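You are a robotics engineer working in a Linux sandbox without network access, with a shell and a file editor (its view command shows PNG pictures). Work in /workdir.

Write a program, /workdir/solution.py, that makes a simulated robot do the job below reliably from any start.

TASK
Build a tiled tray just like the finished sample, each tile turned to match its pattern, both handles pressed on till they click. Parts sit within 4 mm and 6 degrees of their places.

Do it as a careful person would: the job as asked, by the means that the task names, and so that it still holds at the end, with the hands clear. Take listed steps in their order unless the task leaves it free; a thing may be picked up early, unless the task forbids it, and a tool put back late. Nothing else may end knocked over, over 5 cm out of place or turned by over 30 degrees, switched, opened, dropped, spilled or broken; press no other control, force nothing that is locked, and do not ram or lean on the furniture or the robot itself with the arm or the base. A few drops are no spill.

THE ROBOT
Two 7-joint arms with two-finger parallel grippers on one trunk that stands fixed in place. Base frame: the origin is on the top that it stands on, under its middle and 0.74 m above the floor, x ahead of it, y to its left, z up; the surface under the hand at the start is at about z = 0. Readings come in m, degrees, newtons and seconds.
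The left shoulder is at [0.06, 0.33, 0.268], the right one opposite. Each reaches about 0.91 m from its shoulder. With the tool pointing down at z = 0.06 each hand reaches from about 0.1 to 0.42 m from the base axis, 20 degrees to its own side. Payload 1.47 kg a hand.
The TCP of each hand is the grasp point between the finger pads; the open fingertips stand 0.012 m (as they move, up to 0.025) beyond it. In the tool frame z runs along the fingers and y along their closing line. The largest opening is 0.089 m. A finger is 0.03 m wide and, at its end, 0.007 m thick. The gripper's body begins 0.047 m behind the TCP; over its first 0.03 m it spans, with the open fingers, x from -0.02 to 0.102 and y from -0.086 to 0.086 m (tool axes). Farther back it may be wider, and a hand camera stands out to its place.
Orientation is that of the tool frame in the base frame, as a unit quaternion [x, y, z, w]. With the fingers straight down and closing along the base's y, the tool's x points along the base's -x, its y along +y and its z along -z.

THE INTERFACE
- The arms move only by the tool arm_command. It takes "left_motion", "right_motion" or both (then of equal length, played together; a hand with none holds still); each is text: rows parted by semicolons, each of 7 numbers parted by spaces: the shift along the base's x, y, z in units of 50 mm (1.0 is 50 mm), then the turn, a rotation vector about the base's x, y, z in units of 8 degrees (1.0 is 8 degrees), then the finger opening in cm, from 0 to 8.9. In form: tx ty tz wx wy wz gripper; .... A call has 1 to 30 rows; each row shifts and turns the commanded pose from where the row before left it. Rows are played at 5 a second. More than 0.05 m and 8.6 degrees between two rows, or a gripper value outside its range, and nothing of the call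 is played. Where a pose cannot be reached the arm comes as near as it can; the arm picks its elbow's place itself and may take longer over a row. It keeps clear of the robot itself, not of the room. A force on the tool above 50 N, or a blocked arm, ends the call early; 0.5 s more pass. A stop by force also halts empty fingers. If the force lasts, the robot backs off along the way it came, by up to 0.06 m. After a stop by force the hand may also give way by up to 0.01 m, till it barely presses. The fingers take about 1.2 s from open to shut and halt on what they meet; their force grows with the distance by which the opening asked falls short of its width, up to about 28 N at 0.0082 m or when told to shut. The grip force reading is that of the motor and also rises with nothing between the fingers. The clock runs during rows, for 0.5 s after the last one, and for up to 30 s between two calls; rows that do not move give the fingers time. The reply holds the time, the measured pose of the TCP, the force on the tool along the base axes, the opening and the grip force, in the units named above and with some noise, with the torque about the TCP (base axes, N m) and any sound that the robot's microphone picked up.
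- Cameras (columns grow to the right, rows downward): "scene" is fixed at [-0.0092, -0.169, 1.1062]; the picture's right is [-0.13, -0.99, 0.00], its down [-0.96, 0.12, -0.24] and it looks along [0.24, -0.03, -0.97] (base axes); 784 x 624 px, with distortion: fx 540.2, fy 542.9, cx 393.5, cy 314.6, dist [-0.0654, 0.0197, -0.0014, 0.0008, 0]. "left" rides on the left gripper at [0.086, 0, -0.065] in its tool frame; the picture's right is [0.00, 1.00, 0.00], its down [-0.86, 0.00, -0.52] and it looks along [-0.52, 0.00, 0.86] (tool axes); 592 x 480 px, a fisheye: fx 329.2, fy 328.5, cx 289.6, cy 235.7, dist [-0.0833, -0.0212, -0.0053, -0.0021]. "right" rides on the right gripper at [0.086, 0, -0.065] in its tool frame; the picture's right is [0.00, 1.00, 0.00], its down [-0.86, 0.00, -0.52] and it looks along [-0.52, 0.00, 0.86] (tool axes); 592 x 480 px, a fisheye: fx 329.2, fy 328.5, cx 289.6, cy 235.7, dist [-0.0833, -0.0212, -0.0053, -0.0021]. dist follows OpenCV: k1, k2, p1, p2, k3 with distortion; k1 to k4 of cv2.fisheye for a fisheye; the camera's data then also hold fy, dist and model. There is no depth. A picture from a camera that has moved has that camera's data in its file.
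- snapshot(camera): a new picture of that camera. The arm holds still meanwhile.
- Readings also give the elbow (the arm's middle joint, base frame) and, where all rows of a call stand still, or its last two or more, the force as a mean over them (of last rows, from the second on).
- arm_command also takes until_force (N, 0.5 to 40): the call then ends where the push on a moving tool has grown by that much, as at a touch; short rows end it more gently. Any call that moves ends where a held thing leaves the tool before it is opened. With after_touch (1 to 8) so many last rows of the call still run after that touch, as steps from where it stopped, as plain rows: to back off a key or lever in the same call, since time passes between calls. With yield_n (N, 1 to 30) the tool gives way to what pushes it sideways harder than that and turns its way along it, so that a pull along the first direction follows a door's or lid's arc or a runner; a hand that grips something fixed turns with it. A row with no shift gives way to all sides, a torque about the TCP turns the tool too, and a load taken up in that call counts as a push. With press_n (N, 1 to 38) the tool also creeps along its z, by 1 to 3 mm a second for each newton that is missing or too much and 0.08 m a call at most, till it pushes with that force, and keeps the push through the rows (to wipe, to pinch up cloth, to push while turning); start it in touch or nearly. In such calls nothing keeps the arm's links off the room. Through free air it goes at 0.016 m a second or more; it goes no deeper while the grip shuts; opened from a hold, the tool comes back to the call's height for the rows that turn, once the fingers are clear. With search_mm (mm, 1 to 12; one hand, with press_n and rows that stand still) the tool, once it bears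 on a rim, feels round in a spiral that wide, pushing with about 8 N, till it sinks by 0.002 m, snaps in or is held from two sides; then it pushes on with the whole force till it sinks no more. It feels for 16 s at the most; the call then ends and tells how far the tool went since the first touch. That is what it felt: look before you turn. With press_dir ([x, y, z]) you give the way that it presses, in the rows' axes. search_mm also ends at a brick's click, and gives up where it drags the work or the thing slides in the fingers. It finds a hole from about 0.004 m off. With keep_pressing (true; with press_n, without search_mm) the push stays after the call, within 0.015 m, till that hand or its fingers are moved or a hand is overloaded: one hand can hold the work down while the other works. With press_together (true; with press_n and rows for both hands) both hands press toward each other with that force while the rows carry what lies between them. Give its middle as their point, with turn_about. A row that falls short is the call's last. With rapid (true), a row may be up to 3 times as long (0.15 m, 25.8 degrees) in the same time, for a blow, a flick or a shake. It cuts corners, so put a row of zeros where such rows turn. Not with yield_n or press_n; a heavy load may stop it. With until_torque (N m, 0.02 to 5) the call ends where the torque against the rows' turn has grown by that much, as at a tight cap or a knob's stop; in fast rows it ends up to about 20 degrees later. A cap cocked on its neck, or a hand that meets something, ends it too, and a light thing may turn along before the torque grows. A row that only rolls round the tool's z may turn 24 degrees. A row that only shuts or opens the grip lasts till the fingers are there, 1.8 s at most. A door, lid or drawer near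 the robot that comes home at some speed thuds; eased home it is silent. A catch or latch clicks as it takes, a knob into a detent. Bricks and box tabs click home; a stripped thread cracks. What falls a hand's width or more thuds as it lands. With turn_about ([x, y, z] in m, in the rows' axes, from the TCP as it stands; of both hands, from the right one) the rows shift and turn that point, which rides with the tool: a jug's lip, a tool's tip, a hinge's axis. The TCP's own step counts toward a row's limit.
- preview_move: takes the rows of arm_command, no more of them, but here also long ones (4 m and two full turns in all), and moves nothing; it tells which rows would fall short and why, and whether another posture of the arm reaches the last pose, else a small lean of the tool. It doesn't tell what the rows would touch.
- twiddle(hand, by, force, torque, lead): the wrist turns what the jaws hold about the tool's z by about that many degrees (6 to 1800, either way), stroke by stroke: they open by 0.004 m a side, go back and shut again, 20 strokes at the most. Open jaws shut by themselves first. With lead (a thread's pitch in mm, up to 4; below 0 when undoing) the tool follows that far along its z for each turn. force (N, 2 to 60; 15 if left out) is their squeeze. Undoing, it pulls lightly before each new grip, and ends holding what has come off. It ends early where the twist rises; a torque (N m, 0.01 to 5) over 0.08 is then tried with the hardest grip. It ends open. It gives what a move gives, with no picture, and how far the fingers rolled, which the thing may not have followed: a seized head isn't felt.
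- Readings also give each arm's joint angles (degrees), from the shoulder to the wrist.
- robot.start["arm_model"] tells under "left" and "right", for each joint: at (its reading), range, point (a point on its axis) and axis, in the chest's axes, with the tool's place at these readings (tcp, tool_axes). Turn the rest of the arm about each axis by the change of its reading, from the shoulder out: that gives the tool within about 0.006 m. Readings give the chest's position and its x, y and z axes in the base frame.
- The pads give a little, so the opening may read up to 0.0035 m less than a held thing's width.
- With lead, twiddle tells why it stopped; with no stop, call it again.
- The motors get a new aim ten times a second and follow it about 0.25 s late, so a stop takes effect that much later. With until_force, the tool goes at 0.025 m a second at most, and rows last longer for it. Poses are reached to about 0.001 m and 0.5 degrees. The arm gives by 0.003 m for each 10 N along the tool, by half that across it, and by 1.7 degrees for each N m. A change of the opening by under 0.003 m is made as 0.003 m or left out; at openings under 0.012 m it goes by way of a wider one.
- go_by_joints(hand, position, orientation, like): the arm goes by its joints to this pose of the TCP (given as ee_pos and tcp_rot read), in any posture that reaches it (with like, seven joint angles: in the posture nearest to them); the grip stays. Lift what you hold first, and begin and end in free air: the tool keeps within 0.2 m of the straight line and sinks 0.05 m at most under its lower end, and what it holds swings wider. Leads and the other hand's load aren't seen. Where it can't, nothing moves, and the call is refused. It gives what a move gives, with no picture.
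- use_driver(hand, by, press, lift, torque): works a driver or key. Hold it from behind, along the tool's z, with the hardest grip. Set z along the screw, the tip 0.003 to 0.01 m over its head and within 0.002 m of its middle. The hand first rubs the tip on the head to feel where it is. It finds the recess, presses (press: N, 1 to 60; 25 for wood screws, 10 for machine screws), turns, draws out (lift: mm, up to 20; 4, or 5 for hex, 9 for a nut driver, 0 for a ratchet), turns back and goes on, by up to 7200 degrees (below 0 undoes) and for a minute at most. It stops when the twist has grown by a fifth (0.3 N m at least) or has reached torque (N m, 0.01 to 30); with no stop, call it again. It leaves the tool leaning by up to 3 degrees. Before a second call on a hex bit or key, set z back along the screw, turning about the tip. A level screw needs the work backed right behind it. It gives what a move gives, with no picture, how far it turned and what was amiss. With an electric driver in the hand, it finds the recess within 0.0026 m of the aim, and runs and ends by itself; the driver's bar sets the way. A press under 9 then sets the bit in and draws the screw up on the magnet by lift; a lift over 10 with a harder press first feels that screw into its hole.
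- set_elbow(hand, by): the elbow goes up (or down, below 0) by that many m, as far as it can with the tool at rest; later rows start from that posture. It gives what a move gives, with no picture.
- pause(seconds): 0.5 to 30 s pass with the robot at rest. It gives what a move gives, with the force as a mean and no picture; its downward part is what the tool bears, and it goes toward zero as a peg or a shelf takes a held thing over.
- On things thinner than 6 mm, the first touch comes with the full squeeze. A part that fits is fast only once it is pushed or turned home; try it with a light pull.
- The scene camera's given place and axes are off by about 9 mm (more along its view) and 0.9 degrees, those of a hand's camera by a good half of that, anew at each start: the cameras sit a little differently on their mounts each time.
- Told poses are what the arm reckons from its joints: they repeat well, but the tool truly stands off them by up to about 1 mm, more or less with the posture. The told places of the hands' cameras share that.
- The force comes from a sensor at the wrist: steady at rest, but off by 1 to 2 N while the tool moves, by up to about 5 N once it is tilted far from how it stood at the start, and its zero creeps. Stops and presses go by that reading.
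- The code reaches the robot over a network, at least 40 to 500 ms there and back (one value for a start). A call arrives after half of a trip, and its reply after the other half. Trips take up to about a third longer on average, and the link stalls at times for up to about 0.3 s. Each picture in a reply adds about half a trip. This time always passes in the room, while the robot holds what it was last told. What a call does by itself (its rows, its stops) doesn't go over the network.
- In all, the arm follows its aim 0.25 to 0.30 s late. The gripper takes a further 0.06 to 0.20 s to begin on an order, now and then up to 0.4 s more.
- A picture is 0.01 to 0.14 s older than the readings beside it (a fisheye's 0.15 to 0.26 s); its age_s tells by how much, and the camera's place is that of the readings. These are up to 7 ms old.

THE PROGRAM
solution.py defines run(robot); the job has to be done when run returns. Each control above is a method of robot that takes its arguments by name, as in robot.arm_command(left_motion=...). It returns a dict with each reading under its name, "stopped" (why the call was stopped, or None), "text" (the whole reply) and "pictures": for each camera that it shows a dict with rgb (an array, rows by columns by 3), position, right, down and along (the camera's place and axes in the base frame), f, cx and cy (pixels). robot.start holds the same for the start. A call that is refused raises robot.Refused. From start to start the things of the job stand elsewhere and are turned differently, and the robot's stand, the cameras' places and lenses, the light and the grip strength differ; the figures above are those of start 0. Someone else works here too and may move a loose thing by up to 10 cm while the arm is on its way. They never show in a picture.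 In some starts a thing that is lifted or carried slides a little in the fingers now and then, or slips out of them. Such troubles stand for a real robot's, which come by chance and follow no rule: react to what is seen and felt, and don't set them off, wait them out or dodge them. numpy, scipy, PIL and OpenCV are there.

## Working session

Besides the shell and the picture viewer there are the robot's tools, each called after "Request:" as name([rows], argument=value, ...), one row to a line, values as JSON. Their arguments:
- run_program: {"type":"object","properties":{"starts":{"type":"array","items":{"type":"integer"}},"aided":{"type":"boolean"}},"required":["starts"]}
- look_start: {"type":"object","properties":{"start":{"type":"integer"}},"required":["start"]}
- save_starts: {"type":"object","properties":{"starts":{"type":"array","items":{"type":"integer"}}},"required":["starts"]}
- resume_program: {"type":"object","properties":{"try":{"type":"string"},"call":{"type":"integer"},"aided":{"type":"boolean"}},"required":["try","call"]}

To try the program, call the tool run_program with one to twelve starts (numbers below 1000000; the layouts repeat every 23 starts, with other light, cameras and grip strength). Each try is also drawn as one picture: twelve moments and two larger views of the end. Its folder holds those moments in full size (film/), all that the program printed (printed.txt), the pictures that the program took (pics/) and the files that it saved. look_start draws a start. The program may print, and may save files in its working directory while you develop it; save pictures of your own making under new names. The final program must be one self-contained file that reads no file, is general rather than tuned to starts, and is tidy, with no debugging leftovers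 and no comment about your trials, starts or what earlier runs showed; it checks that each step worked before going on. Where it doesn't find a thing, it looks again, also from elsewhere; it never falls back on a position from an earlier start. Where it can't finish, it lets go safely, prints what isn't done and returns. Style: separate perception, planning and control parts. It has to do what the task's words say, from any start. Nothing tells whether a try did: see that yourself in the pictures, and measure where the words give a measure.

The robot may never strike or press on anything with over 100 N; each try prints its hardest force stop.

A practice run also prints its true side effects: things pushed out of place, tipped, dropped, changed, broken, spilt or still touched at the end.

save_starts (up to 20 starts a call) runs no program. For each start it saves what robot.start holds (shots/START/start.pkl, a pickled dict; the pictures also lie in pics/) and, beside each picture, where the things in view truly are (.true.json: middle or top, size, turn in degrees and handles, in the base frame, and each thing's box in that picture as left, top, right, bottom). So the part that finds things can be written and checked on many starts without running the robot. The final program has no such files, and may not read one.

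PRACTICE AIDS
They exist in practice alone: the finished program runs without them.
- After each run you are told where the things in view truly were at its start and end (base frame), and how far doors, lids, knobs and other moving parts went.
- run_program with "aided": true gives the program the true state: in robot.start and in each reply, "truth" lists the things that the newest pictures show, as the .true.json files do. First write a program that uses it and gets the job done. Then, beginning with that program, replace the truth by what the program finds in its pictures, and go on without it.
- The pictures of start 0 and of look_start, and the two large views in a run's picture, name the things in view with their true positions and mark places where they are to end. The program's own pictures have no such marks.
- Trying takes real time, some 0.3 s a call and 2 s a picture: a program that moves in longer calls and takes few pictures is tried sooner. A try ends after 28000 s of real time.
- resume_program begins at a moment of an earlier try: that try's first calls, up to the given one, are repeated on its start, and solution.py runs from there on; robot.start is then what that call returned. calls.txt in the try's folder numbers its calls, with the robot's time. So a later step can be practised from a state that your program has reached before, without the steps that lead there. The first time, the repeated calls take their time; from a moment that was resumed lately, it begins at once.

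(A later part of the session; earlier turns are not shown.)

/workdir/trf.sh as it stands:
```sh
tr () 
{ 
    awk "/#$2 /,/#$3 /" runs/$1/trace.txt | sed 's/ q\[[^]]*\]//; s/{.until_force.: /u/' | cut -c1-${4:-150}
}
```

```bash
cd /workdir; cp -r src src_020; . trf.sh; tr 020_start48 150 235 190
```

```text
   #150 t342 arm r p[ 320.8 -133.    39.8] F[0.6, 0.4, 0.3] w15.8/26 u2.5} stopped in row 17 (right hand): TOUCH 
       feel <slip_on_pins [ 0.71 -0.29  0.03] [-0.15  0.17 -0.07]
   #151 t344 arm r p[ 320.7 -133.    39.8] F[0.4, 0.4, 0.4] w22.1/0   
   #152 t345 arm r p[ 320.7 -132.9   94.7] F[0.4, 0.3, 0.4] w22.1/0   
   #153 t346 arm r p[318.6 -99.6  94.6] F[0.4, 0.2, 0.3] w22.1/0   
   #154 snap 41
       fit_outlines <fit_tray m0.99 moved [ 0.23 -0.65 -0.35] 0.02
       fit_part <part_in m0.83 moved [ 0.01 -0.1  -0.01] [-0.   -0.01  0.  ]
PICK left border tile [369.14 335.94  16.53] y-0.46 t0.1 cost 0.8 tilt 0 roll 0 along 0 open 62
   #155 t350 go_ r p[ 289.5 -522.7  300.3] F[0.1, 0.5, 0.2] w22.1/0 offlike 0  
   #156 t353 go_ l p[388.7 216.   93.8] F[0.0, 0.2, -0.1] w88.8/0 offlike 1  
   #157 snap 42
   #158 t357 go_ l p[387.7 170.5 232.2] F[-0.4, 0.2, -0.9] w88.8/0 offlike 0  
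   #159 snap 43
   #160 t360 go_ l p[345.3 211.2  93.7] F[0.0, 0.2, -0.2] w88.8/0 offlike 1  
   #161 snap 44
   #162 t363 go_ l p[302.3 247.9  81.7] F[0.1, 0.7, 0.6] w88.8/0 offlike 3  
   #163 snap 45
   #164 t369 go_ l p[232.7 359.2 235.9] F[-0.2, 0.4, 0.0] w88.8/0 offlike 1  
   #165 snap 46
   #166 t372 go_ l p[302.8 322.  122.3] F[-0.1, 0.0, 0.1] w88.8/0 offlike 1  
   #167 snap 47
   #168 t376 go_ l p[345.4 279.9  94.2] F[-0.2, 0.5, -0.1] w88.8/0 offlike 1  
   #169 snap 48
       calibrate <calibrate True [ 1.58  5.58 11.98] [ -7.1   -1.18 -10.01]
   #170 t392 arm l p[345.2 280.   94.1] F[-0.3, 0.4, -0.3] w62.0/0   
   #171 t397 go_ l p[369.  336.5  87.7] F[0.0, 0.1, -0.4] w62.0/0 offlike 2  
   #172 snap 49
       fit_loose <pick m0.99 border tile [369.7  335.61  17.23] y-0.75 t0.1 moved [ 0.56 -0.34  0.7 ]
   #173 t399 arm l p[369.4 335.2  54.3] F[0.0, 0.1, -0.2] w62.0/0   
   #174 t402 arm l p[370.  335.5  33.4] F[0.0, 0.2, -0.5] w62.0/0 u3}  
       feel <come_down [ 0.31 -0.09  0.35] [0.1  0.04 0.02]
   #175 t403 arm l p[369.9 335.5  33.4] F[-0.2, 0.2, -0.2] w50.2/25   
   #176 t405 arm l p[370.  335.9  88.9] F[0.0, 0.2, -0.9] w50.2/26   
   #177 snap 50
       fit_part <measure_held m0.98 moved [-0.01 -0.1  -0.04] [-0.09  0.09 -0.01]
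       fit_part <measure_held m0.98 moved [-0.01 -0.1  -0.03] [-0.08  0.08 -0.01]
PASS_ON 
   #178 t409 go_ l p[346.  314.3 105.8] F[-0.1, 0.0, -0.6] w50.2/25 offlike 2  
   #179 go_by_joints REFUSED it found no way there; nothing moved [   4.   18.    8.  150.  101.   85. -168.]
   #180 t412 go_ l p[344.5 295.2 106.1] F[0.1, -0.1, -0.2] w39.9/0 offlike 67 stopped (left hand): the held thing left the tool; the commanded pose is now the measured one 
>>> Setback: a upturned tile is not in the left hand
RECOVER 
   #181 t414 arm l p[344.5 295.3 106. ] F[0.0, -0.1, -0.2] w43.9/0   
   #182 t415 arm l p[344.7 295.4 121.5] F[-0.1, 0.2, -0.3] w43.9/0   
   #183 t419 go_ l p[162.8 611.9 300.1] F[0.0, 0.0, -0.6] w43.9/0 offlike 2  
   #184 t421 arm r p[ 289.9 -522.5  300.1] F[0.2, 0.6, 0.4] w88.8/0   
   #185 t424 go_ r p[302.8 -52.2 141.9] F[0.4, 0.2, 0.3] w88.8/0 offlike 2  
   #186 snap 51
   #187 t427 go_ r p[314.3 -39.1 141.9] F[0.4, 0.3, 0.5] w88.8/0 offlike 5  
   #188 snap 52
   #189 t433 go_ r p[284.7 246.  254.8] F[0.9, -0.7, 0.7] w88.8/0 offlike 4  
   #190 snap 53
   #191 t435 go_ r p[387.3 237.4 255.2] F[0.8, -0.2, 0.2] w88.8/0 offlike 0  
   #192 snap 54
   #193 t438 go_ r p[209.4  17.2 257.1] F[0.6, 0.3, 0.6] w88.8/0 offlike 3  
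   #194 snap 55
   #195 t440 go_ r p[372.6 -42.6 254.9] F[0.2, 1.0, 0.1] w88.8/0 offlike 1  
   #196 snap 56
   #197 t442 go_ r p[ 462.8 -255.9  256.8] F[0.5, 0.5, 0.4] w88.8/0 offlike 0  
   #198 snap 57
   #199 t445 go_ r p[ 434.6 -434.3  256.6] F[0.3, 0.4, 0.7] w88.8/0 offlike 0  
   #200 snap 58
   #201 t451 go_ r p[ 203.2 -417.2  254.1] F[0.7, -0.4, 1.0] w88.8/0 offlike 1  
   #202 snap 59
   #203 t454 go_ r p[ 227.9 -183.5  253.8] F[0.3, 0.7, 0.9] w88.8/0 offlike 2  
   #204 snap 60
       fit_outlines <fit_tray m0.97 moved [-0.11 -0.3  -0.11] -0.10
       take_stock <g missing []
          rack [  0.   258.22   0.  ] y0.00 t0.0
          tray bottom [307.41 -46.14   7.89] y-8.04 t0.2
          long rail [319.01  37.6   17.75] y-8.08 t0.2
          long rail [ 295.64 -129.7    18.04] y-8.04 t0.2
          loose short rail [ 353.87 -378.67   10.08] y0.56 t0.0
          loose short rail [ 317.28 -326.91   10.02] y177.97 t0.0
          loose handle [ 320.1  -429.46   40.35] y-0.04 t0.0
          loose handle [ 350.68 -550.94    5.91] y-123.68 t95.0
          loose border tile [195.6  164.48  17.23] y-172.73 t0.1
          loose border tile [337.41 299.13  16.06] y-147.91 t6.1
          loose border tile [462.92 244.14  16.55] y-92.48 t0.0
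          loose border tile [201.94 341.9   17.49] y-3.79 t0.0
          loose border tile [198.65 248.38  17.18] y86.34 t0.0
          loose border tile [453.52 161.63  16.42] y-81.27 t0.0
          loose corner tile [283.52 335.77  17.56] y91.66 t0.0
          loose corner tile [283.77 248.43  17.23] y3.24 t0.1
          loose flower tile [369.19 248.52  16.98] y4.41 t0.0
          loose corner tile [457.74 334.81  16.84] y84.90 t0.0
          loose corner tile [369.06 161.67  16.44] y93.60 t0.0
          loose flower tile [283.98 161.58  16.85] y-0.17 t0.0
FILL corner tile [-75.75  51.2 ] cpu 198
PICK left corner tile [369.06 161.67  16.44] y93.60 t0.0 cost 1.6 tilt 0 roll 0 along 0 open 62
   #205 t485 go_ r p[ 289.7 -522.8  299.6] F[0.2, 0.4, 0.4] w88.8/0 offlike 0  
   #206 t486 arm l p[162.7 612.  299.9] F[0.2, 0.4, -0.6] w62.0/0   
   #207 t490 go_ l p[368.9 160.9  87.1] F[-0.1, 0.2, -0.4] w62.0/0 offlike 3  
   #208 snap 61
       fit_loose <pick m0.84 corner tile [369.89 160.62  17.06] y93.47 t0.0 moved [ 0.83 -1.06  0.62]
   #209 t492 arm l p[369.6 160.4  54.7] F[-0.2, 0.0, -0.1] w62.0/0   
   #210 t495 arm l p[369.6 160.5  32.8] F[-0.1, 0.0, -0.6] w62.0/0 u3}  
       feel <come_down [-0.29 -0.12 -0.08] [0.17 0.01 0.18]
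   #211 t496 arm l p[369.5 160.5  32.9] F[-0.1, 0.1, 0.1] w50.2/25   
   #212 t498 arm l p[369.6 160.7  87.5] F[0.0, -0.1, -0.7] w50.2/25   
MOUNT 
   #213 t500 go_ l p[237.3  15.5  87.2] F[-0.3, 0.0, -0.6] w50.2/25 offlike 2  
   #214 snap 62
       fit_part <measure_held m0.75 moved [-0.16 -0.22  0.29] [0.12 0.09 0.01]
       fit_part <measure_held m0.75 moved [ 0.05 -0.2   0.07] [0.08 0.24 0.01]
       fit_outlines <fit_tray m1.00 moved [-0.13 -1.12 -0.77] -0.08
   #215 t502 arm l p[218.3  14.1  56.5] F[-0.1, 0.2, -0.8] w50.2/25   
   #216 t505 arm l p[219.   13.6  32.9] F[-0.5, 0.4, 0.2] w50.2/25 u3} stopped in row 9 (left hand): TOUCH 
       feel <lay_tile [ 0.11 -0.34  0.47] [-0.05 -0.12 -0.08]
   #217 t507 arm l p[219.3  18.2  33.6] F[-0.2, 0.0, -1.0] w50.2/26   
   #218 t508 arm l p[219.3  18.2  33.5] F[-0.1, 0.0, -0.5] w56.1/0   
   #219 t510 arm l p[219.4  18.9  88.6] F[0.2, 0.2, -0.4] w56.1/0   
   #220 t511 arm l p[237.6  15.2  87. ] F[-0.1, 0.2, -0.4] w56.1/0   
   #221 snap 63
       fit_outlines <fit_tray m0.99 moved [ 0.38  0.71 -0.75] -0.26
       fit_part <part_in m0.74 moved [-0.34  0.83 -0.48] [ 0.42 -0.01 -0.13]
   #222 t514 go_ l p[240.9  17.8 140.5] F[0.2, 0.1, -0.3] w56.1/0 offlike 1  
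   #223 snap 64
       fit_part <part_in m0.97 moved [ 1.47  0.88 -0.97] [-0.36 -0.5  -0.19]
FILL border tile [-25.25  51.2 ] cpu 200
PICK left border tile [453.52 161.63  16.42] y-81.27 t0.0 cost 0.8 tilt 0 roll 0 along 0 open 62
   #224 t517 arm l p[241.1  17.8 140.4] F[-0.1, 0.3, -0.4] w62.0/0   
   #225 t519 go_ l p[454.2 161.8  86.9] F[0.0, -0.1, -0.3] w62.0/0 offlike 4  
   #226 snap 65
       fit_loose <pick m0.79 border tile [454.43 160.6   17.17] y-81.70 t0.0 moved [ 0.91 -1.03  0.74]
   #227 t521 arm l p[454.8 160.2  54.8] F[-0.3, 0.2, -0.5] w62.0/0   
   #228 t524 arm l p[454.7 160.8  32.4] F[0.0, 0.1, -0.3] w62.0/0 u3}  
       feel <come_down [ 0.27  0.2  -0.59] [-0.01  0.16 -0.12]
   #229 t525 arm l p[454.2 160.1  32.6] F[-0.2, 0.0, 0.1] w50.2/25   
   #230 t527 arm l p[454.7 160.9  88. ] F[0.1, -0.1, 0.1] w47.5/1   
MOUNT 
   #231 t528 go_ l p[454.5 160.6  87.7] F[-0.3, 0.1, -0.1] w39.9/0 offlike 204 stopped (left hand): the held thing left the tool; the commanded pose is now the measured one 
>>> Setback: a border tile is not in the left hand
RECOVER 
   #232 t530 arm l p[454.5 160.6  87.6] F[-0.2, 0.1, -0.3] w43.9/0   
   #233 t531 arm l p[454.5 160.3 102.6] F[0.0, 0.3, -0.3] w43.9/0   
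   #234 t535 go_ l p[162.3 612.1 299.9] F[-0.1, -0.1, -0.5] w43.9/0 offlike 1  
   #235 t538 go_ r p[301.1 -56.  141.2] F[0.2, 0.4, 0.4] w88.8/0 offlike 2  
```

View /workdir/runs/020_start51/film.png

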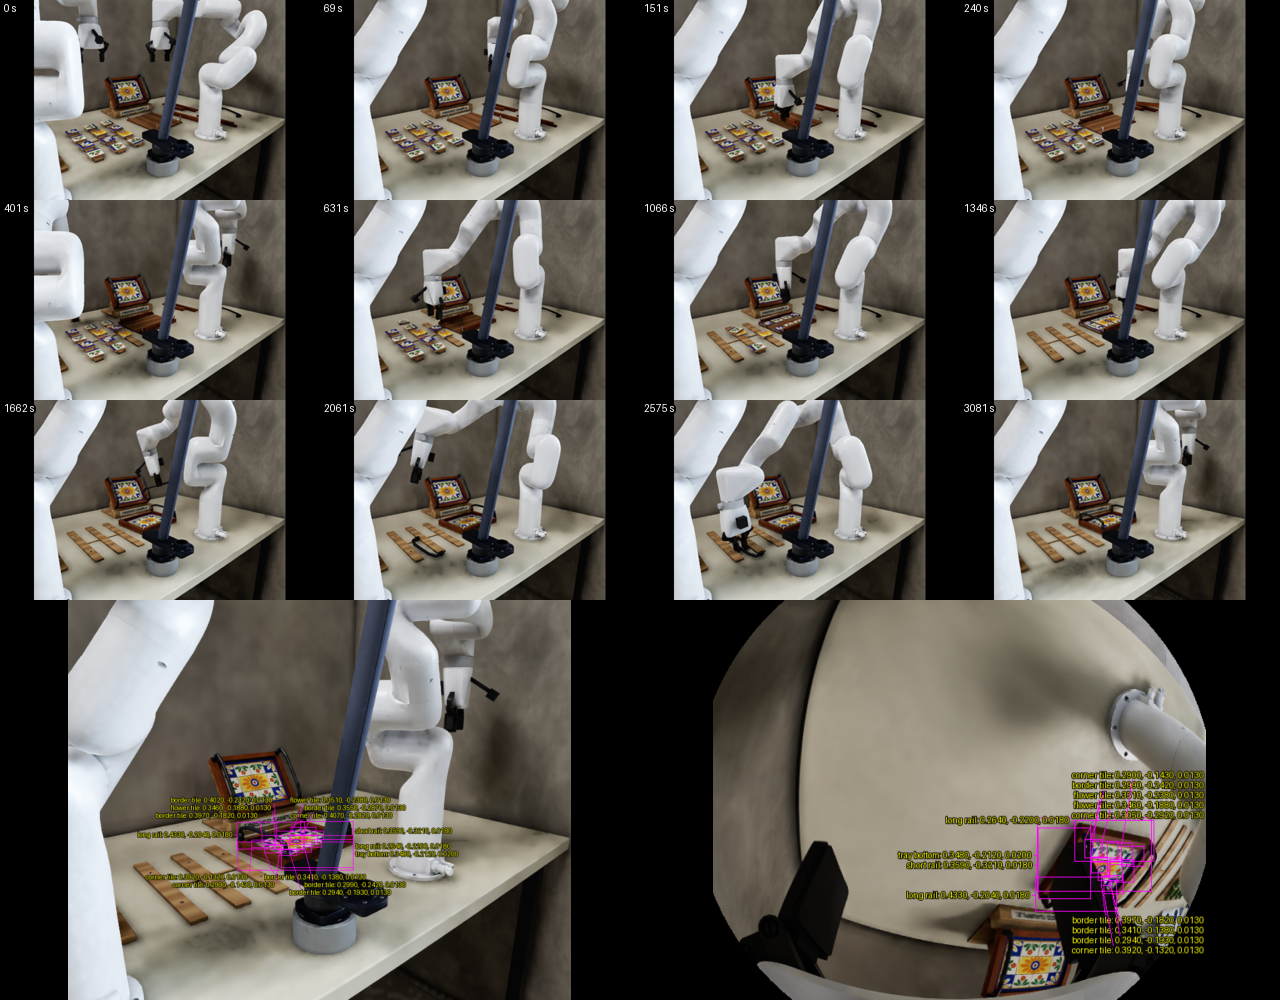

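```bash
cd /workdir; . trf.sh; tr 020_start51 782 1000 200 | grep -v -e 'snap' -e 'tile \[' -e 'rail \[' -e 'rack \[' | awk '!/go_ r .*w88.8/'
```

```text
   #782 t1632 arm r p[ 363.4 -320.5   93.7] F[0.3, 0.2, -0.6] w10.8/28   
   #783 t1636 arm r p[ 360.6 -320.8   88.4] F[-0.4, -0.4, -0.7] w10.8/28 unp.float64(3.123229471663415)}  
       hole <dip 1 [-1.    0.08 -7.38]
       middle <slip_on_pins [-1.28 -0.16  0.01]
   #784 t1637 arm r p[ 360.5 -320.8   88.5] F[0.2, -0.1, -0.6] w10.8/27   
   #785 t1638 arm r p[ 361.  -320.6   85.8] F[0.0, -0.1, 1.1] w10.8/28 u2.5} stopped in row 3 (right hand): TOUCH 
       feel <slip_on_pins [0.38 0.13 1.49] [-0.12  0.04  0.04]
   #786 t1639 arm r p[ 360.9 -320.6   85.7] F[0.3, -0.2, 0.3] w16.8/0   
   #787 t1641 arm r p[ 360.3 -320.2  140.5] F[0.4, 0.0, 0.4] w16.8/0   
   #788 t1642 arm r p[ 350.1 -289.2  140.7] F[0.4, -0.1, 0.2] w16.8/0   
       fit_outlines <fit_tray m0.82 moved [-0.26 -0.78  0.86] 0.08
       fit_part <part_in m1.00 moved [-0.15  0.04 -0.38] [ 0.01 -0.01 -0.03]
FILL handle [-109.5    0. ] cpu 476
PICK right handle [ 158.74 -714.82    6.02] y-22.03 t95.0 cost 1.8 tilt 0 roll -95 along -1 open 37
   #790 t1648 arm r p[ 350.3 -289.2  140.7] F[0.5, -0.2, 0.5] w36.9/0   
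   #791 t1650 go_ r p[ 160.9 -714.7   81. ] F[0.1, -0.2, 0.3] w37.2/0 offlike 5  
       fit_loose <pick m0.90 handle [ 158.9  -713.68    6.11] y-21.76 t95.0 moved [0.15 1.13 0.09]
   #793 t1653 arm r p[ 159.8 -713.9   47.6] F[0.4, 0.1, 0.4] w37.2/0   
   #794 t1655 arm r p[ 160.2 -714.1   25.5] F[0.2, 0.0, 0.6] w37.2/0 u3}  
       feel <come_down [ 0.76 -0.2  -0.2 ] [ 0.01  0.09 -0.14]
   #795 t1657 arm r p[ 160.  -714.2   26.4] F[0.7, 1.2, 2.8] w11.2/28   
   #796 t1658 arm r p[ 159.5 -714.1   81.2] F[0.5, -0.1, -0.5] w11.2/28   
       fit_part <measure_held m0.92 moved [ 0.12 -0.19 -4.47] [-4.18 -0.5   0.17]
       fit_part <measure_held m0.93 moved [ 0.23 -0.25 -0.07] [-0.24  0.68 -0.07]
PASS_ON 
   #798 t1662 go_ r p[ 397.7 -326.3  201.4] F[-0.1, 0.0, -0.3] w11.2/28 offlike 0  
   #799 t1665 go_ r p[361.5 -14.1 123.7] F[2.4, -0.1, -0.8] w11.2/28 offlike 2  
   #800 t1667 go_ l p[310.5  68.5 177.8] F[0.2, 0.5, -1.3] w30.4/0 offlike 0  
   #801 t1672 arm l p[310.5  10.5 122.6] F[0.2, 0.4, -0.9] w30.4/0 u6}  
       feel <pass_on [ 0.24 -0.65  0.46] [-0.07 -0.24 -0.13]
   #802 t1673 arm l p[310.6  11.2 121.9] F[-0.1, 0.3, -0.9] w11.2/28   
   #803 t1675 arm r p[361.8 -14.1 123.9] F[2.6, 0.0, -0.2] w31.2/0   
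   #804 t1677 arm r p[362.3 -70.7 179.9] F[2.6, -0.3, -0.3] w31.2/0   
   #805 t1681 go_ r p[ 162.  -612.6  300.1] F[0.2, -0.1, 0.5] w31.2/0 offlike 1  
PASS_ON 
   #806 go_by_joints REFUSED it found no way there; nothing moved [ 32.  24. -21. 141. 105.  94. -72.]
   #807 t1686 go_ l p[356.2 186.1 109.2] F[-0.3, 0.0, -1.1] w10.8/28 offlike 2  
   #808 t1688 go_ l p[269.6 125.3  78. ] F[-0.4, -0.1, -0.7] w0.0/21 offlike 65 stopped (left hand): the held thing left the tool; the commanded pose is now the measured one 
>>> Setback: a handle is not in the left hand
RECOVER 
   #809 t1690 arm l p[269.6 125.2  78. ] F[-0.4, 0.0, -0.9] w4.0/0   
   #810 t1691 arm l p[269.8 125.7  92.8] F[-0.1, 0.0, -1.2] w4.0/0   
   #811 t1694 go_ l p[162.5 612.1 300.6] F[-0.5, 0.0, -1.1] w4.0/0 offlike 1  
   #812 t1696 arm r p[ 162.8 -612.6  300.2] F[0.5, -0.1, 0.7] w88.8/0   
       fit_outlines <fit_tray m0.98 moved [-0.95  0.65  0.44] -0.10
       fit_part <part_in m0.06 moved [ 0.04 -0.02  0.43] [0. 0. 0.]
       take_stock <g missing ['handle']
          tray bottom [ 348.36 -211.95    8.44] y-84.60 t0.1
          handle [ 358.44 -320.95   68.95] y5.43 t0.1
       fit_outlines <fit_tray m0.99 moved [-0.44  0.41  0.47] 0.14
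       take_stock <g missing []
          tray bottom [ 347.91 -211.54    8.47] y-84.45 t0.1
          handle [ 358.2  -320.58   68.88] y5.57 t0.1
          loose handle [236.59  96.19  15.16] y-175.46 t89.1
FILL handle [-109.5    0. ] cpu 573
PICK right handle [236.59  96.19  15.16] y-175.46 t89.1 cost 1.7 tilt 3 roll -90 along -1 open 23
   #853 t1823 arm r p[ 242.5 -425.6  194.9] F[0.7, -0.1, 0.9] w22.4/0   
   #854 t1826 go_ r p[236.   95.9  86.9] F[0.1, -0.2, 0.2] w22.4/0 offlike 1  
       fit_loose <pick m0.83 handle [237.7   97.6    6.11] y-175.02 t95.0 moved [ 1.11  1.41 -9.05]
   #856 t1828 arm r p[238.1  98.9  44.5] F[0.2, 0.0, 0.5] w22.4/0   
   #857 t1830 arm r p[238.3  99.1  27.9] F[-0.2, -0.7, 1.8] w22.4/0 u3} stopped in row 6 (right hand): TOUCH 
       feel <come_down [0.15 0.01 5.26] [-0.04 -0.12  0.07]
   #858 t1832 arm r p[238.4  99.4  27.9] F[-0.2, 0.2, 1.0] w22.4/0 u3} stopped in row 2 (right hand): TOUCH 
       feel <come_down [0.25 0.31 5.26] [-0.04 -0.12  0.07]
>>> Setback: the fingers met something on their way down
RECOVER 
   #859 t1833 arm r p[238.4  99.2  27.9] F[0.1, -0.5, 1.2] w26.4/0   
   #860 t1835 arm r p[238.3  98.9  90.2] F[0.0, -0.1, 0.4] w26.4/0   
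   #861 t1837 arm r p[238.6  98.9  90.2] F[0.0, 0.0, 0.3] w88.8/0   
       fit_outlines <fit_tray m0.98 moved [ 0.74 -0.14  0.6 ] 0.05
       fit_part <part_in m0.02 moved [-0.    0.01  0.1 ] [-0.    0.    0.01]
       take_stock <g missing ['handle']
          tray bottom [ 348.66 -211.67    8.6 ] y-84.40 t0.1
          handle [ 359.24 -320.56   69.23] y5.62 t0.1
       fit_outlines <fit_tray m0.98 moved [-0.6   0.05  0.53] 0.04
       take_stock <g missing []
          tray bottom [ 348.05 -211.63    8.53] y-84.36 t0.1
          handle [ 358.55 -320.68   68.89] y5.67 t0.1
          loose handle [243.82  93.13  18.81] y-176.01 t92.0
FILL handle [-109.5    0. ] cpu 664
PICK right handle [243.82  93.13  18.81] y-176.01 t92.0 cost 1.8 tilt 4 roll -95 along -1 open 37
   #902 t1957 arm r p[ 251.3 -439.1  194.9] F[0.9, -0.1, 0.9] w37.2/0   
   #903 t1963 go_ r p[242.8  91.6  90.4] F[0.6, 0.0, 0.3] w37.2/0 offlike 1  
       fit_loose <pick m0.94 handle [236.85  97.47   6.2 ] y-174.75 t95.0 moved [ -6.97   4.34 -12.6 ]
   #905 t1965 arm r p[236.7  96.7  45. ] F[0.3, 0.0, 0.8] w37.2/0   
   #906 t1967 arm r p[236.8  96.5  32.8] F[0.5, -0.2, 0.8] w37.2/0 u3} stopped in row 5 (right hand): TOUCH 
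       feel <come_down [ 0.54 -0.92 10.01] [-0.    0.02  0.03]
   #907 t1968 arm r p[236.7  97.2  32.8] F[0.2, -0.6, 1.1] w37.2/0 u3} stopped in row 3 (right hand): TOUCH 
       feel <come_down [ 0.44 -0.22 10.01] [-0.    0.02  0.03]
>>> Setback: the fingers met something on their way down
RECOVER 
   #908 t1970 arm r p[236.7  97.1  32.7] F[0.2, -0.4, 0.5] w41.3/0   
   #909 t1972 arm r p[236.1  98.3  89.8] F[0.2, 0.2, 0.7] w41.3/0   
   #910 t1974 arm r p[236.6  97.8  89.6] F[0.3, 0.0, 0.4] w88.4/0   
   #911 t1976 go_ r p[ 362.7 -216.4  142. ] F[0.6, 0.2, 0.3] w88.4/0 offlike 1  
   #913 t1979 go_ r p[ 329.  -226.1  141.8] F[0.7, 0.1, 0.4] w88.4/0 offlike 1  
   #915 t1981 go_ r p[229.5  27.2 254.5] F[0.8, -0.4, 0.1] w88.4/0 offlike 2  
   #917 t1984 go_ r p[381.6  42.2 254.8] F[0.9, -0.1, 0.0] w88.4/0 offlike 4  
   #919 t1989 go_ r p[ 234.6 -228.3  254.4] F[0.5, -0.3, 0.9] w88.4/0 offlike 1  
   #921 t1991 go_ r p[ 394.9 -206.   256.6] F[0.3, -0.2, 0.2] w88.4/0 offlike 1  
   #923 t1993 go_ r p[ 454.  -428.3  256.6] F[0.1, -0.3, 0.2] w88.4/0 offlike 1  
   #925 t1996 go_ r p[ 371.9 -633.3  254. ] F[0.0, 0.0, 0.3] w88.4/0 offlike 0  
   #927 t1998 go_ r p[ 170.1 -655.1  255.7] F[0.3, 0.1, 0.0] w88.4/0 offlike 2  
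   #929 t2002 go_ r p[ 215.  -473.8  254.4] F[1.0, -0.2, 0.1] w88.4/0 offlike 4  
       fit_outlines <fit_tray m0.99 moved [0.28 0.18 0.69] -0.18
       take_stock <g missing []
          tray bottom [ 348.34 -211.44    8.69] y-84.54 t0.0
          handle [ 358.59 -320.49   69.11] y5.49 t0.0
          loose handle [239.03  97.24  16.53] y4.84 t90.7
FILL handle [-109.5    0. ] cpu 713
PICK right handle [239.03  97.24  16.53] y4.84 t90.7 cost 2.1 tilt 5 roll 95 along -1 open 37
   #931 t2034 arm r p[ 215.  -473.9  254.3] F[0.9, -0.4, 0.1] w37.2/0   
   #932 t2038 go_ r p[379.3 -90.5 128.7] F[0.4, -0.3, 0.4] w37.2/0 offlike 2  
   #933 t2039 go_ r p[237.8  95.1  88. ] F[0.4, -0.1, 0.3] w37.2/0 offlike 2  
       fit_loose <pick m0.97 handle [236.74  97.4    6.19] y5.23 t95.0 moved [ -2.29   0.17 -10.34]
   #935 t2041 arm r p[236.1  96.7  44.9] F[0.3, -0.1, 0.4] w37.2/0   
   #936 t2043 arm r p[236.4  97.2  33. ] F[0.8, -0.3, 1.3] w37.2/0 u3} stopped in row 5 (right hand): TOUCH 
       feel <come_down [ 0.24 -0.15 10.22] [-0.12  0.13 -0.18]
   #937 t2045 arm r p[236.1  97.7  33. ] F[0.2, -0.7, 1.4] w37.2/0 u3} stopped in row 3 (right hand): TOUCH 
       feel <come_down [-0.06  0.35 10.22] [-0.12  0.13 -0.07]
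>>> Setback: the fingers met something on their way down
RECOVER 
   #938 t2046 arm r p[236.9  97.2  33. ] F[0.2, -0.1, 0.5] w41.3/0   
   #939 t2048 arm r p[236.2  98.3  89.6] F[0.3, 0.0, 0.4] w41.3/0   
   #940 t2050 arm r p[236.2  98.2  89.3] F[0.4, -0.3, 0.2] w88.8/0   
       fit_outlines <fit_tray m0.99 moved [0.37 0.09 0.55] 0.21
       fit_part <part_in m0.02 moved [ 0.43  0.25 -4.82] [-0.02 -0.01 -0.05]
       take_stock <g missing ['handle']
          tray bottom [ 348.71 -211.35    8.55] y-84.32 t0.1
          handle [ 359.38 -320.27   69.11] y5.70 t0.1
       fit_outlines <fit_tray m0.98 moved [-0.3  -0.37  0.49] -0.01
       take_stock <g missing []
          tray bottom [ 348.41 -211.72    8.49] y-84.33 t0.1
          handle [ 358.98 -320.72   68.92] y5.70 t0.1
          loose handle [237.01  97.13  13.7 ] y-175.16 t91.6
FILL handle [-109.5    0. ] cpu 807
PICK right handle [237.01  97.13  13.7 ] y-175.16 t91.6 cost 2.3 tilt 4 roll -90 along 15 open 23
   #981 t2174 arm r p[ 239.7 -417.2  194.2] F[1.1, 0.0, 1.0] w23.2/0   
   #982 t2177 go_ r p[219.9  96.4  83.7] F[0.0, -0.3, -0.1] w23.2/0 offlike 5  
       fit_loose <pick m0.80 handle [237.54  97.81   6.14] y-175.01 t95.0 moved [ 0.53  0.67 -7.56]
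   #984 t2179 arm r p[222.1  98.2  44.8] F[0.1, -0.5, 0.3] w23.2/0   
   #985 t2181 arm r p[222.   98.   27.9] F[0.3, 0.0, 0.9] w23.2/0 u3} stopped in row 6 (right hand): TOUCH 
       feel <come_down [-0.06  0.09  5.24] [-0.04 -0.25 -0.16]
   #986 t2182 arm r p[221.9  97.8  27.9] F[0.2, 0.1, 0.9] w23.2/0 u3} stopped in row 2 (right hand): TOUCH 
       feel <come_down [-0.16 -0.11  5.24] [-0.04 -0.25 -0.16]
>>> Setback: the fingers met something on their way down
RECOVER 
   #987 t2184 arm r p[221.9  97.9  27.9] F[0.4, 0.1, 0.7] w27.2/0   
   #988 t2186 arm r p[222.6  97.6  90.1] F[-0.3, 0.1, 0.4] w27.2/0   
   #989 t2187 arm r p[222.5  97.7  89.7] F[-0.1, 0.0, 0.5] w88.4/0   
   #990 t2190 go_ r p[ 347.4 -146.6  133.3] F[0.0, -0.1, 0.9] w88.4/0 offlike 1  
   #992 t2194 go_ r p[ 340.4 -208.4  142.5] F[0.5, -0.1, 0.2] w88.4/0 offlike 1  
   #994 t2196 go_ r p[225.3  43.7 254.6] F[0.8, 0.0, 0.0] w88.4/0 offlike 1  
   #996 t2199 go_ r p[390.8  29.6 254.4] F[0.5, -0.4, 0.2] w88.4/0 offlike 0  
   #998 t2203 go_ r p[ 241.2 -213.3  254. ] F[1.1, -0.4, 1.0] w88.4/0 offlike 1  
   #1000 t2205 go_ r p[ 389.2 -203.3  255.9] F[0.5, 0.0, 0.3] w88.4/0 offlike 1  
```

```bash
cd /workdir; . trf.sh; tr 020_start51 1025 1290 200 | grep -v -e 'snap' -e 'tile \[' -e 'rail \[' -e 'rack \[' -e 'tray bottom' | awk '!/go_ r .*w88.[0-9]/'; tr 020_start51 88 106 200
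```

```text
       fit_outlines <fit_tray m0.98 moved [-0.85  0.24  0.5 ] 0.00
       take_stock <g missing []
          handle [ 358.06 -320.54   68.88] y5.59 t0.2
          loose handle [236.91  97.28  11.27] y-175.32 t94.3
FILL handle [-109.5    0. ] cpu 887
PICK right handle [236.91  97.28  11.27] y-175.32 t94.3 cost 2.7 tilt 6 roll -90 along -1 open 23
   #1030 t2311 arm r p[ 253.8 -439.6  194.4] F[0.9, 0.0, 0.9] w23.2/0   
   #1031 t2314 go_ r p[236.4  98.1  82.4] F[-0.3, -0.2, 0.5] w23.2/0 offlike 0  
       fit_loose <pick m0.75 handle [237.91  97.72   6.08] y-175.00 t95.0 moved [ 1.    0.44 -5.19]
   #1033 t2316 arm r p[238.2  98.8  44.4] F[0.2, 0.1, 0.7] w23.2/0   
   #1034 t2318 arm r p[238.5  98.9  27.9] F[0.0, -0.4, 1.0] w23.2/0 u3} stopped in row 6 (right hand): TOUCH 
       feel <come_down [ 0.14 -0.31  5.3 ] [ 0.07 -0.12 -0.06]
   #1035 t2319 arm r p[238.4  98.8  27.9] F[0.1, -0.2, 1.1] w23.2/0 u3} stopped in row 2 (right hand): TOUCH 
       feel <come_down [ 0.04 -0.41  5.3 ] [ 0.07 -0.12 -0.06]
>>> Setback: the fingers met something on their way down
RECOVER 
   #1036 t2321 arm r p[238.5  98.6  28. ] F[0.0, -0.5, 0.9] w27.2/0   
   #1037 t2322 arm r p[238.3  98.9  90.4] F[0.1, 0.0, 0.7] w27.2/0   
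   #1038 t2324 arm r p[238.5  98.8  90. ] F[-0.1, -0.2, 0.5] w88.4/0   
       fit_outlines <fit_tray m0.99 moved [ 0.87 -0.61  0.63] 0.03
       fit_part <part_in m0.04 moved [ 0.12 -0.02 -0.71] [ 0.01  0.   -0.  ]
       take_stock <g missing ['handle']
          handle [ 359.18 -321.07   69.11] y5.61 t0.0
       fit_outlines <fit_tray m0.98 moved [-0.5   0.61  0.63] 0.03
       take_stock <g missing []
          handle [ 358.54 -320.51   69.06] y5.64 t0.2
          loose handle [ 539.24 -225.97   40.  ] y88.06 t0.0
FILL handle [-109.5    0. ] cpu 958
>>> Setback: no hand can take a handle
RECOVER 
       fit_outlines <fit_tray m0.99 moved [ 0.35 -0.26  0.54] -0.19
       fit_part <part_in m0.02 moved [ 0.01 -0.01  0.16] [0. 0. 0.]
       take_stock <g missing ['handle']
          handle [ 358.69 -320.78   68.99] y5.46 t0.1
       fit_outlines <fit_tray m0.98 moved [-0.31  0.06  0.43] 0.22
       take_stock <g missing []
          handle [ 358.82 -320.72   68.79] y5.68 t0.0
          loose handle [235.6   96.92  11.97] y-175.36 t91.6
FILL handle [-109.5    0. ] cpu 1058
PICK right handle [235.6   96.92  11.97] y-175.36 t91.6 cost 3.5 tilt 3 roll -90 along -1 open 23
   #1119 t2567 arm r p[ 249.5 -419.1  194.3] F[1.0, 0.2, 0.7] w23.2/0   
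   #1120 t2569 go_ r p[234.4  96.1  82.5] F[0.1, 0.1, 0.2] w23.2/0 offlike 2  
       fit_loose <pick m0.76 handle [237.62  96.96   6.07] y-174.96 t95.0 moved [ 2.02  0.04 -5.9 ]
   #1122 t2572 arm r p[237.9  97.8  44.3] F[0.4, 0.2, 0.6] w23.2/0   
   #1123 t2574 arm r p[238.6  99.4  27.8] F[0.5, -0.2, 1.1] w23.2/0 u3} stopped in row 6 (right hand): TOUCH 
       feel <come_down [0.53 0.95 5.2 ] [-0.06  0.22  0.11]
   #1124 t2576 arm r p[238.4  99.3  27.8] F[0.4, -0.2, 1.2] w23.2/0 u3} stopped in row 3 (right hand): TOUCH 
       feel <come_down [0.33 0.85 5.2 ] [-0.06  0.22  0.11]
>>> Setback: the fingers met something on their way down
RECOVER 
   #1125 t2577 arm r p[238.4  98.9  27.8] F[0.5, -1.5, 1.4] w26.8/0   
   #1126 t2579 arm r p[238.1  99.1  90.5] F[0.4, -0.1, 0.4] w27.2/0   
   #1127 t2580 arm r p[238.1  99.2  90.1] F[0.0, 0.0, 0.3] w88.4/0   
       fit_outlines <fit_tray m0.97 moved [ 0.75 -0.27  0.79] -0.08
       fit_part <part_in m0.14 moved [0.14 0.02 1.56] [-0.02  0.    0.02]
       take_stock <g missing ['handle']
          handle [ 359.55 -320.87   69.4 ] y5.59 t0.1
       fit_outlines <fit_tray m0.99 moved [-1.02  0.57  0.68] -0.05
       take_stock <g missing []
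          handle [ 358.21 -320.47   69.04] y5.54 t0.1
          loose handle [ 539.19 -252.96   48.1 ] y92.05 t0.0
FILL handle [-109.5    0. ] cpu 1137
>>> Setback: no hand can take a handle
RECOVER 
       fit_outlines <fit_tray m0.99 moved [ 0.28 -0.59  0.52] -0.07
       take_stock <g missing []
          handle [ 358.46 -321.01   68.97] y5.48 t0.0
          loose handle [240.23  94.64  17.29] y-178.15 t89.6
FILL handle [-109.5    0. ] cpu 1196
PICK right handle [240.23  94.64  17.29] y-178.15 t89.6 cost 2.6 tilt 4 roll -90 along -17 open 37
   #1188 t2760 arm r p[ 197.8 -461.5  254.7] F[1.2, -0.2, 0.4] w36.9/0   
   #1189 t2763 go_ r p[ 400.7 -293.1  233.9] F[0.1, 0.1, 0.9] w36.9/0 offlike 0  
   #1190 t2766 go_ r p[255.5  95.2  89.7] F[0.3, 0.3, 0.4] w36.9/0 offlike 2  
       fit_loose <pick m0.64 handle [240.08  94.48  15.12] y-177.95 t93.4 moved [-0.15 -0.16 -2.17]
   #1192 t2768 arm r p[254.7  95.4  55.4] F[0.3, 0.0, 0.5] w36.9/0   
   #1193 t2770 arm r p[254.6  96.2  32.7] F[-0.4, -1.1, 1.3] w36.4/0 u3}  
       feel <come_down [-0.5   0.2  -0.37] [-0.24  0.05  0.04]
   #1194 t2772 arm r p[255.6 101.2  35.6] F[2.8, 7.5, 0.2] w11.2/28   
   #1195 t2773 arm r p[254.8  96.3  88.3] F[0.3, 0.0, -0.4] w11.6/28   
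       fit_part <measure_held m0.74 moved [-2.58  0.22  1.8 ] [ 2.59 -8.57 -0.78]
       fit_part <measure_held m0.34 moved [ 0.09 -0.63 -0.65] [ 0.03 -2.88 -0.28]
       fit_part <measure_held m1.00 moved [ 1.04  0.66 -5.8 ] [ 2.2  -6.25 -0.11]
PASS_ON 
   #1197 t2777 go_ r p[346.8 -62.5 121.3] F[2.6, 0.1, -0.8] w11.6/28 offlike 9  
   #1198 t2779 arm l p[162.3 611.5 299.7] F[-0.2, 0.3, -1.6] w30.8/0   
   #1199 t2782 go_ l p[410.   22.2 173.9] F[0.4, -0.1, -1.7] w30.8/0 offlike 1  
   #1200 t2786 arm l p[410.2 -26.2 131.7] F[0.3, 0.0, -1.7] w30.8/0 u6} stopped in row 15 (left hand): TOUCH 
       feel <pass_on [-0.46 11.41 10.35] [ 0.12 -0.03  0.04]
   #1201 t2787 arm l p[410.7 -25.4 131.6] F[0.4, 0.1, -1.8] w50.8/0   
   #1202 t2790 arm l p[410.5  35.  185.4] F[0.4, -0.1, -1.6] w50.8/0   
>>> Setback: the fingers met something on their way to the other hand
RECOVER 
SET_DOWN 
   #1203 t2793 go_ l p[162.5 612.2 299.9] F[0.0, 0.1, -1.8] w50.8/0 offlike 1  
   #1204 t2797 go_ r p[ 343.5 -162.4  166.5] F[1.6, 0.3, 0.0] w11.2/28 offlike 5  
   #1205 t2800 go_ r p[ 291.7 -507.6   85.6] F[1.4, 0.1, 0.0] w11.2/28 offlike 1  
   #1206 t2801 arm r p[ 292.2 -507.7   56.2] F[1.3, 0.2, 0.2] w11.2/28   
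   #1207 t2803 arm r p[ 291.9 -507.8   39. ] F[1.0, 0.0, 0.2] w11.2/28 u5} stopped in row 8 (right hand): TOUCH 
       feel <set_down [ 0.04 -0.25  9.32] [ 0.21 -0.28  0.28]
   #1208 t2805 arm r p[ 292.2 -508.    39.3] F[1.1, 0.1, 0.9] w19.2/0   
   #1209 t2806 arm r p[ 291.3 -507.2   86.2] F[0.9, 0.3, 0.6] w19.2/0   
   #1210 t2808 arm r p[ 291.5 -507.3   85.9] F[1.3, 0.5, 0.9] w88.8/0   
       fit_outlines <fit_tray m0.98 moved [0.12 0.22 0.51] 0.14
       take_stock <g missing []
          handle [ 358.8  -320.8    68.89] y5.61 t0.1
          loose handle [ 304.05 -499.29    6.23] y9.14 t95.0
FILL handle [-109.5    0. ] cpu 1220
PICK right handle [ 304.05 -499.29    6.23] y9.14 t95.0 cost 2.4 tilt 0 roll -95 along 15 open 37
   #1231 t2861 arm r p[ 187.3 -476.   254.5] F[0.9, 0.3, 0.4] w36.9/0   
   #1232 t2864 go_ r p[ 288.5 -501.4   80.5] F[0.4, 0.0, 0.8] w36.9/0 offlike 2  
       fit_loose <pick m0.94 handle [ 304.27 -499.06    6.27] y9.23 t95.0 moved [0.22 0.24 0.04]
   #1234 t2866 arm r p[ 288.9 -500.6   47.7] F[0.5, 0.1, 1.0] w36.9/0   
   #1235 t2868 arm r p[ 288.9 -501.8   25.5] F[0.6, 0.2, 1.0] w36.9/0 u3}  
       feel <come_down [-0.16 -0.27 -0.36] [ 0.02 -0.25 -0.05]
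   #1236 t2869 arm r p[ 289.  -501.6   26.2] F[0.4, 1.2, 3.3] w11.2/28   
   #1237 t2871 arm r p[ 288.9 -501.8   80.8] F[0.3, 0.2, -0.4] w11.2/28   
       fit_part <measure_held m0.94 moved [-0.86 -0.13 -1.73] [-4.55  0.92  0.05]
       fit_part <measure_held m1.00 moved [-0.88 -0.2  -0.25] [-0.14  0.51 -0.04]
PASS_ON 
   #1239 t2874 go_ r p[ 288.6 -501.5  201. ] F[0.3, 0.3, -0.5] w11.2/28 offlike 1  
   #1240 t2876 go_ r p[345.4 -63.4 153.2] F[2.2, 0.3, -0.7] w11.2/28 offlike 1  
   #1241 t2878 arm l p[162.7 612.2 299.7] F[-0.1, 0.0, -1.9] w30.8/0   
   #1242 t2881 go_ l p[393.1  17.6 208.6] F[0.3, -0.3, -1.6] w30.8/0 offlike 1  
   #1243 t2885 arm l p[393.3 -37.9 152.6] F[0.3, 0.1, -1.7] w30.8/0 u6}  
       feel <pass_on [0.44 0.3  0.75] [0.09 0.04 0.05]
   #1244 t2886 arm l p[393.3 -37.2 152.3] F[0.8, 1.4, -1.8] w11.2/28   
   #1245 t2888 arm r p[345.1 -63.1 153.9] F[2.2, 0.0, 0.0] w31.2/0   
   #1246 t2890 arm r p[ 345.1 -120.5  210. ] F[2.2, 0.7, 0.3] w31.2/0   
   #1247 t2894 go_ r p[ 162.1 -611.9  300.4] F[0.1, 0.2, 1.1] w31.2/0 offlike 2  
PASS_ON 
   #1248 t2897 go_ l p[392.3 -82.6 140. ] F[0.4, 0.1, -1.8] w10.8/27 offlike 2  
   #1249 t2899 go_ r p[ 343.3 -196.5  179.5] F[3.7, 0.6, -0.4] w31.2/0 offlike 5  
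   #1250 t2900 go_ r p[ 343.8 -196.3  139.8] F[3.9, 0.7, -0.6] w31.2/0 offlike 0  
   #1251 t2904 arm r p[ 341.8 -116.5  140. ] F[3.7, 0.5, -0.4] w31.2/0 u6}  
       feel <pass_on [-0.7  -0.37  0.14] [ 0.    0.24 -0.08]
   #1252 t2906 arm r p[ 341.8 -116.6  140. ] F[3.5, 0.6, -0.1] w10.8/28   
   #1253 t2908 arm l p[392.7 -82.7 140.5] F[0.3, 0.2, -1.8] w30.4/0   
   #1254 t2910 arm l p[393.1  -3.  140.5] F[0.5, 0.1, -1.6] w30.4/0   
   #1255 t2914 go_ l p[162.2 612.4 300.2] F[-0.1, 0.0, -1.9] w30.4/0 offlike 1  
MOUNT 
   #1256 t2918 go_ r p[ 360.  -163.1  234.2] F[0.0, -0.1, -0.2] w10.8/28 offlike 1  
   #1257 t2920 go_ r p[350.9 -66.2 140.7] F[0.3, 0.1, -0.2] w10.8/28 offlike 2  
       fit_part <measure_held m1.00 moved [ 0.03 -0.17 -7.11] [0.67 3.01 0.24]
       fit_part <measure_held m1.00 moved [-0.09 -0.23  0.2 ] [0.09 0.86 0.52]
   #1259 t2922 arm r p[ 334.8 -135.4  140.7] F[0.2, 0.3, -0.6] w10.8/28   
       fit_outlines <fit_tray m1.00 moved [1.04 0.15 0.86] -0.01
   #1261 t2924 arm r p[355.4 -95.7 132.5] F[0.4, 0.2, 0.0] w10.8/28   
   #1262 t2926 arm r p[362.6 -95.  112.6] F[0.3, 0.3, -0.1] w10.8/28   
   #1263 t2932 arm r p[361.9 -95.5  94.7] F[0.8, 0.2, 0.1] w10.8/28 u2}  
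>>> Setback: the handle finds no pin under it
RECOVER 
   #1264 t2933 arm r p[362.  -95.2 110.2] F[0.2, 0.1, -0.3] w10.8/28   
SET_DOWN 
   #1265 t2937 go_ r p[ 397.5 -393.1  234.1] F[0.5, 0.0, 0.0] w10.8/28 offlike 0  
   #1266 t2939 go_ r p[ 410.6 -509.8  112.5] F[0.3, 0.4, -0.1] w10.8/28 offlike 2  
   #1267 t2940 arm r p[ 410.6 -510.2   82.4] F[0.2, 0.0, -0.4] w10.8/28   
   #1268 t2943 arm r p[ 410.5 -510.1   56.6] F[0.5, -0.1, 0.1] w10.8/28 u5}  
       feel <set_down [-0.16 -0.05  0.7 ] [ 0.09 -0.04  0.3 ]
   #1269 t2945 arm r p[ 410.5 -510.1   56.5] F[0.4, 0.0, 1.1] w18.8/0   
   #1270 t2946 arm r p[ 409.6 -510.   112. ] F[0.2, 0.0, 0.2] w18.8/0   
   #1271 t2948 arm r p[ 410.  -510.3  112.3] F[0.6, -0.1, 0.4] w88.8/0   
   #88 snap 24
       fit_outlines <fit_tray m1.00 moved [ 0.61 -0.76  0.19] 0.69
FILL long rail [  0.  -84.5] cpu 54
PICK right long rail [ 138.52 -501.62   10.24] y2.62 t0.0 cost 4.0 tilt 0 roll 0 along -86 open 28
   #89 t205 arm r p[ 356.3 -221.3  151.5] F[0.4, 0.0, 0.0] w28.1/0   
   #90 t208 go_ r p[ 223.7 -497.7   86.5] F[0.3, 0.0, 0.1] w28.1/0 offlike 1  
   #91 snap 25
       fit_loose <pick m1.00 long rail [ 139.81 -501.89   10.05] y2.68 t0.0 moved [ 1.29 -0.27 -0.19]
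   #92 t209 arm r p[ 224.5 -497.2   53.5] F[0.2, -0.1, 0.3] w28.1/0   
   #93 t211 arm r p[ 225.2 -498.4   32.1] F[0.1, 0.1, 0.2] w28.1/0 u3}  
       feel <come_down [-0.02 -0.52  0.36] [-0.12  0.22 -0.05]
   #94 t213 arm r p[ 225.1 -498.4   32.1] F[0.2, 0.2, 0.4] w15.9/26   
   #95 t214 arm r p[ 225.8 -498.2   87.4] F[0.0, 0.2, -0.4] w15.9/26   
MOUNT 
   #96 t217 go_ r p[ 345.6 -320.3  105.8] F[-0.2, -0.2, -0.5] w15.9/25 offlike 0  
   #97 t218 go_ r p[ 223.1 -135.6   94.8] F[-0.2, -0.3, -0.1] w15.9/25 offlike 0  
   #98 snap 26
       fit_part <measure_held m1.00 moved [-0.32 -0.1  -1.88] [-0.06 -0.81  0.01]
       fit_part <measure_held m1.00 moved [-0.51 -0.16 -0.01] [-0.02  0.01  0.04]
   #99 t221 arm r p[ 295.6 -196.8   94.9] F[-0.2, 0.1, -0.6] w15.9/25   
   #100 snap 27
       fit_outlines <fit_tray m1.00 moved [ 0.19 -0.21  0.44] 0.07
   #101 t223 arm r p[ 253.6 -132.1   87.8] F[0.0, -0.3, -0.3] w15.9/25   
   #102 t224 arm r p[ 252.8 -130.4   81.9] F[-0.3, 0.0, 0.0] w15.9/26   
   #103 t228 arm r p[ 252.9 -130.    73.2] F[-0.4, -0.2, 0.6] w15.9/26 u2} stopped in row 15 (right hand): TOUCH 
       hole <touch_pins 0 [0.51 5.6  0.06]
   #104 t229 arm r p[ 253.  -131.2   82.3] F[0.1, -0.1, -0.5] w15.9/25   
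   #105 t230 arm r p[ 254.  -132.3   77.1] F[0.1, -0.1, -0.3] w15.9/26   
   #106 t236 arm r p[ 252.9 -135.5   74.3] F[0.1, 0.0, 0.8] w15.9/25 u2}  
```

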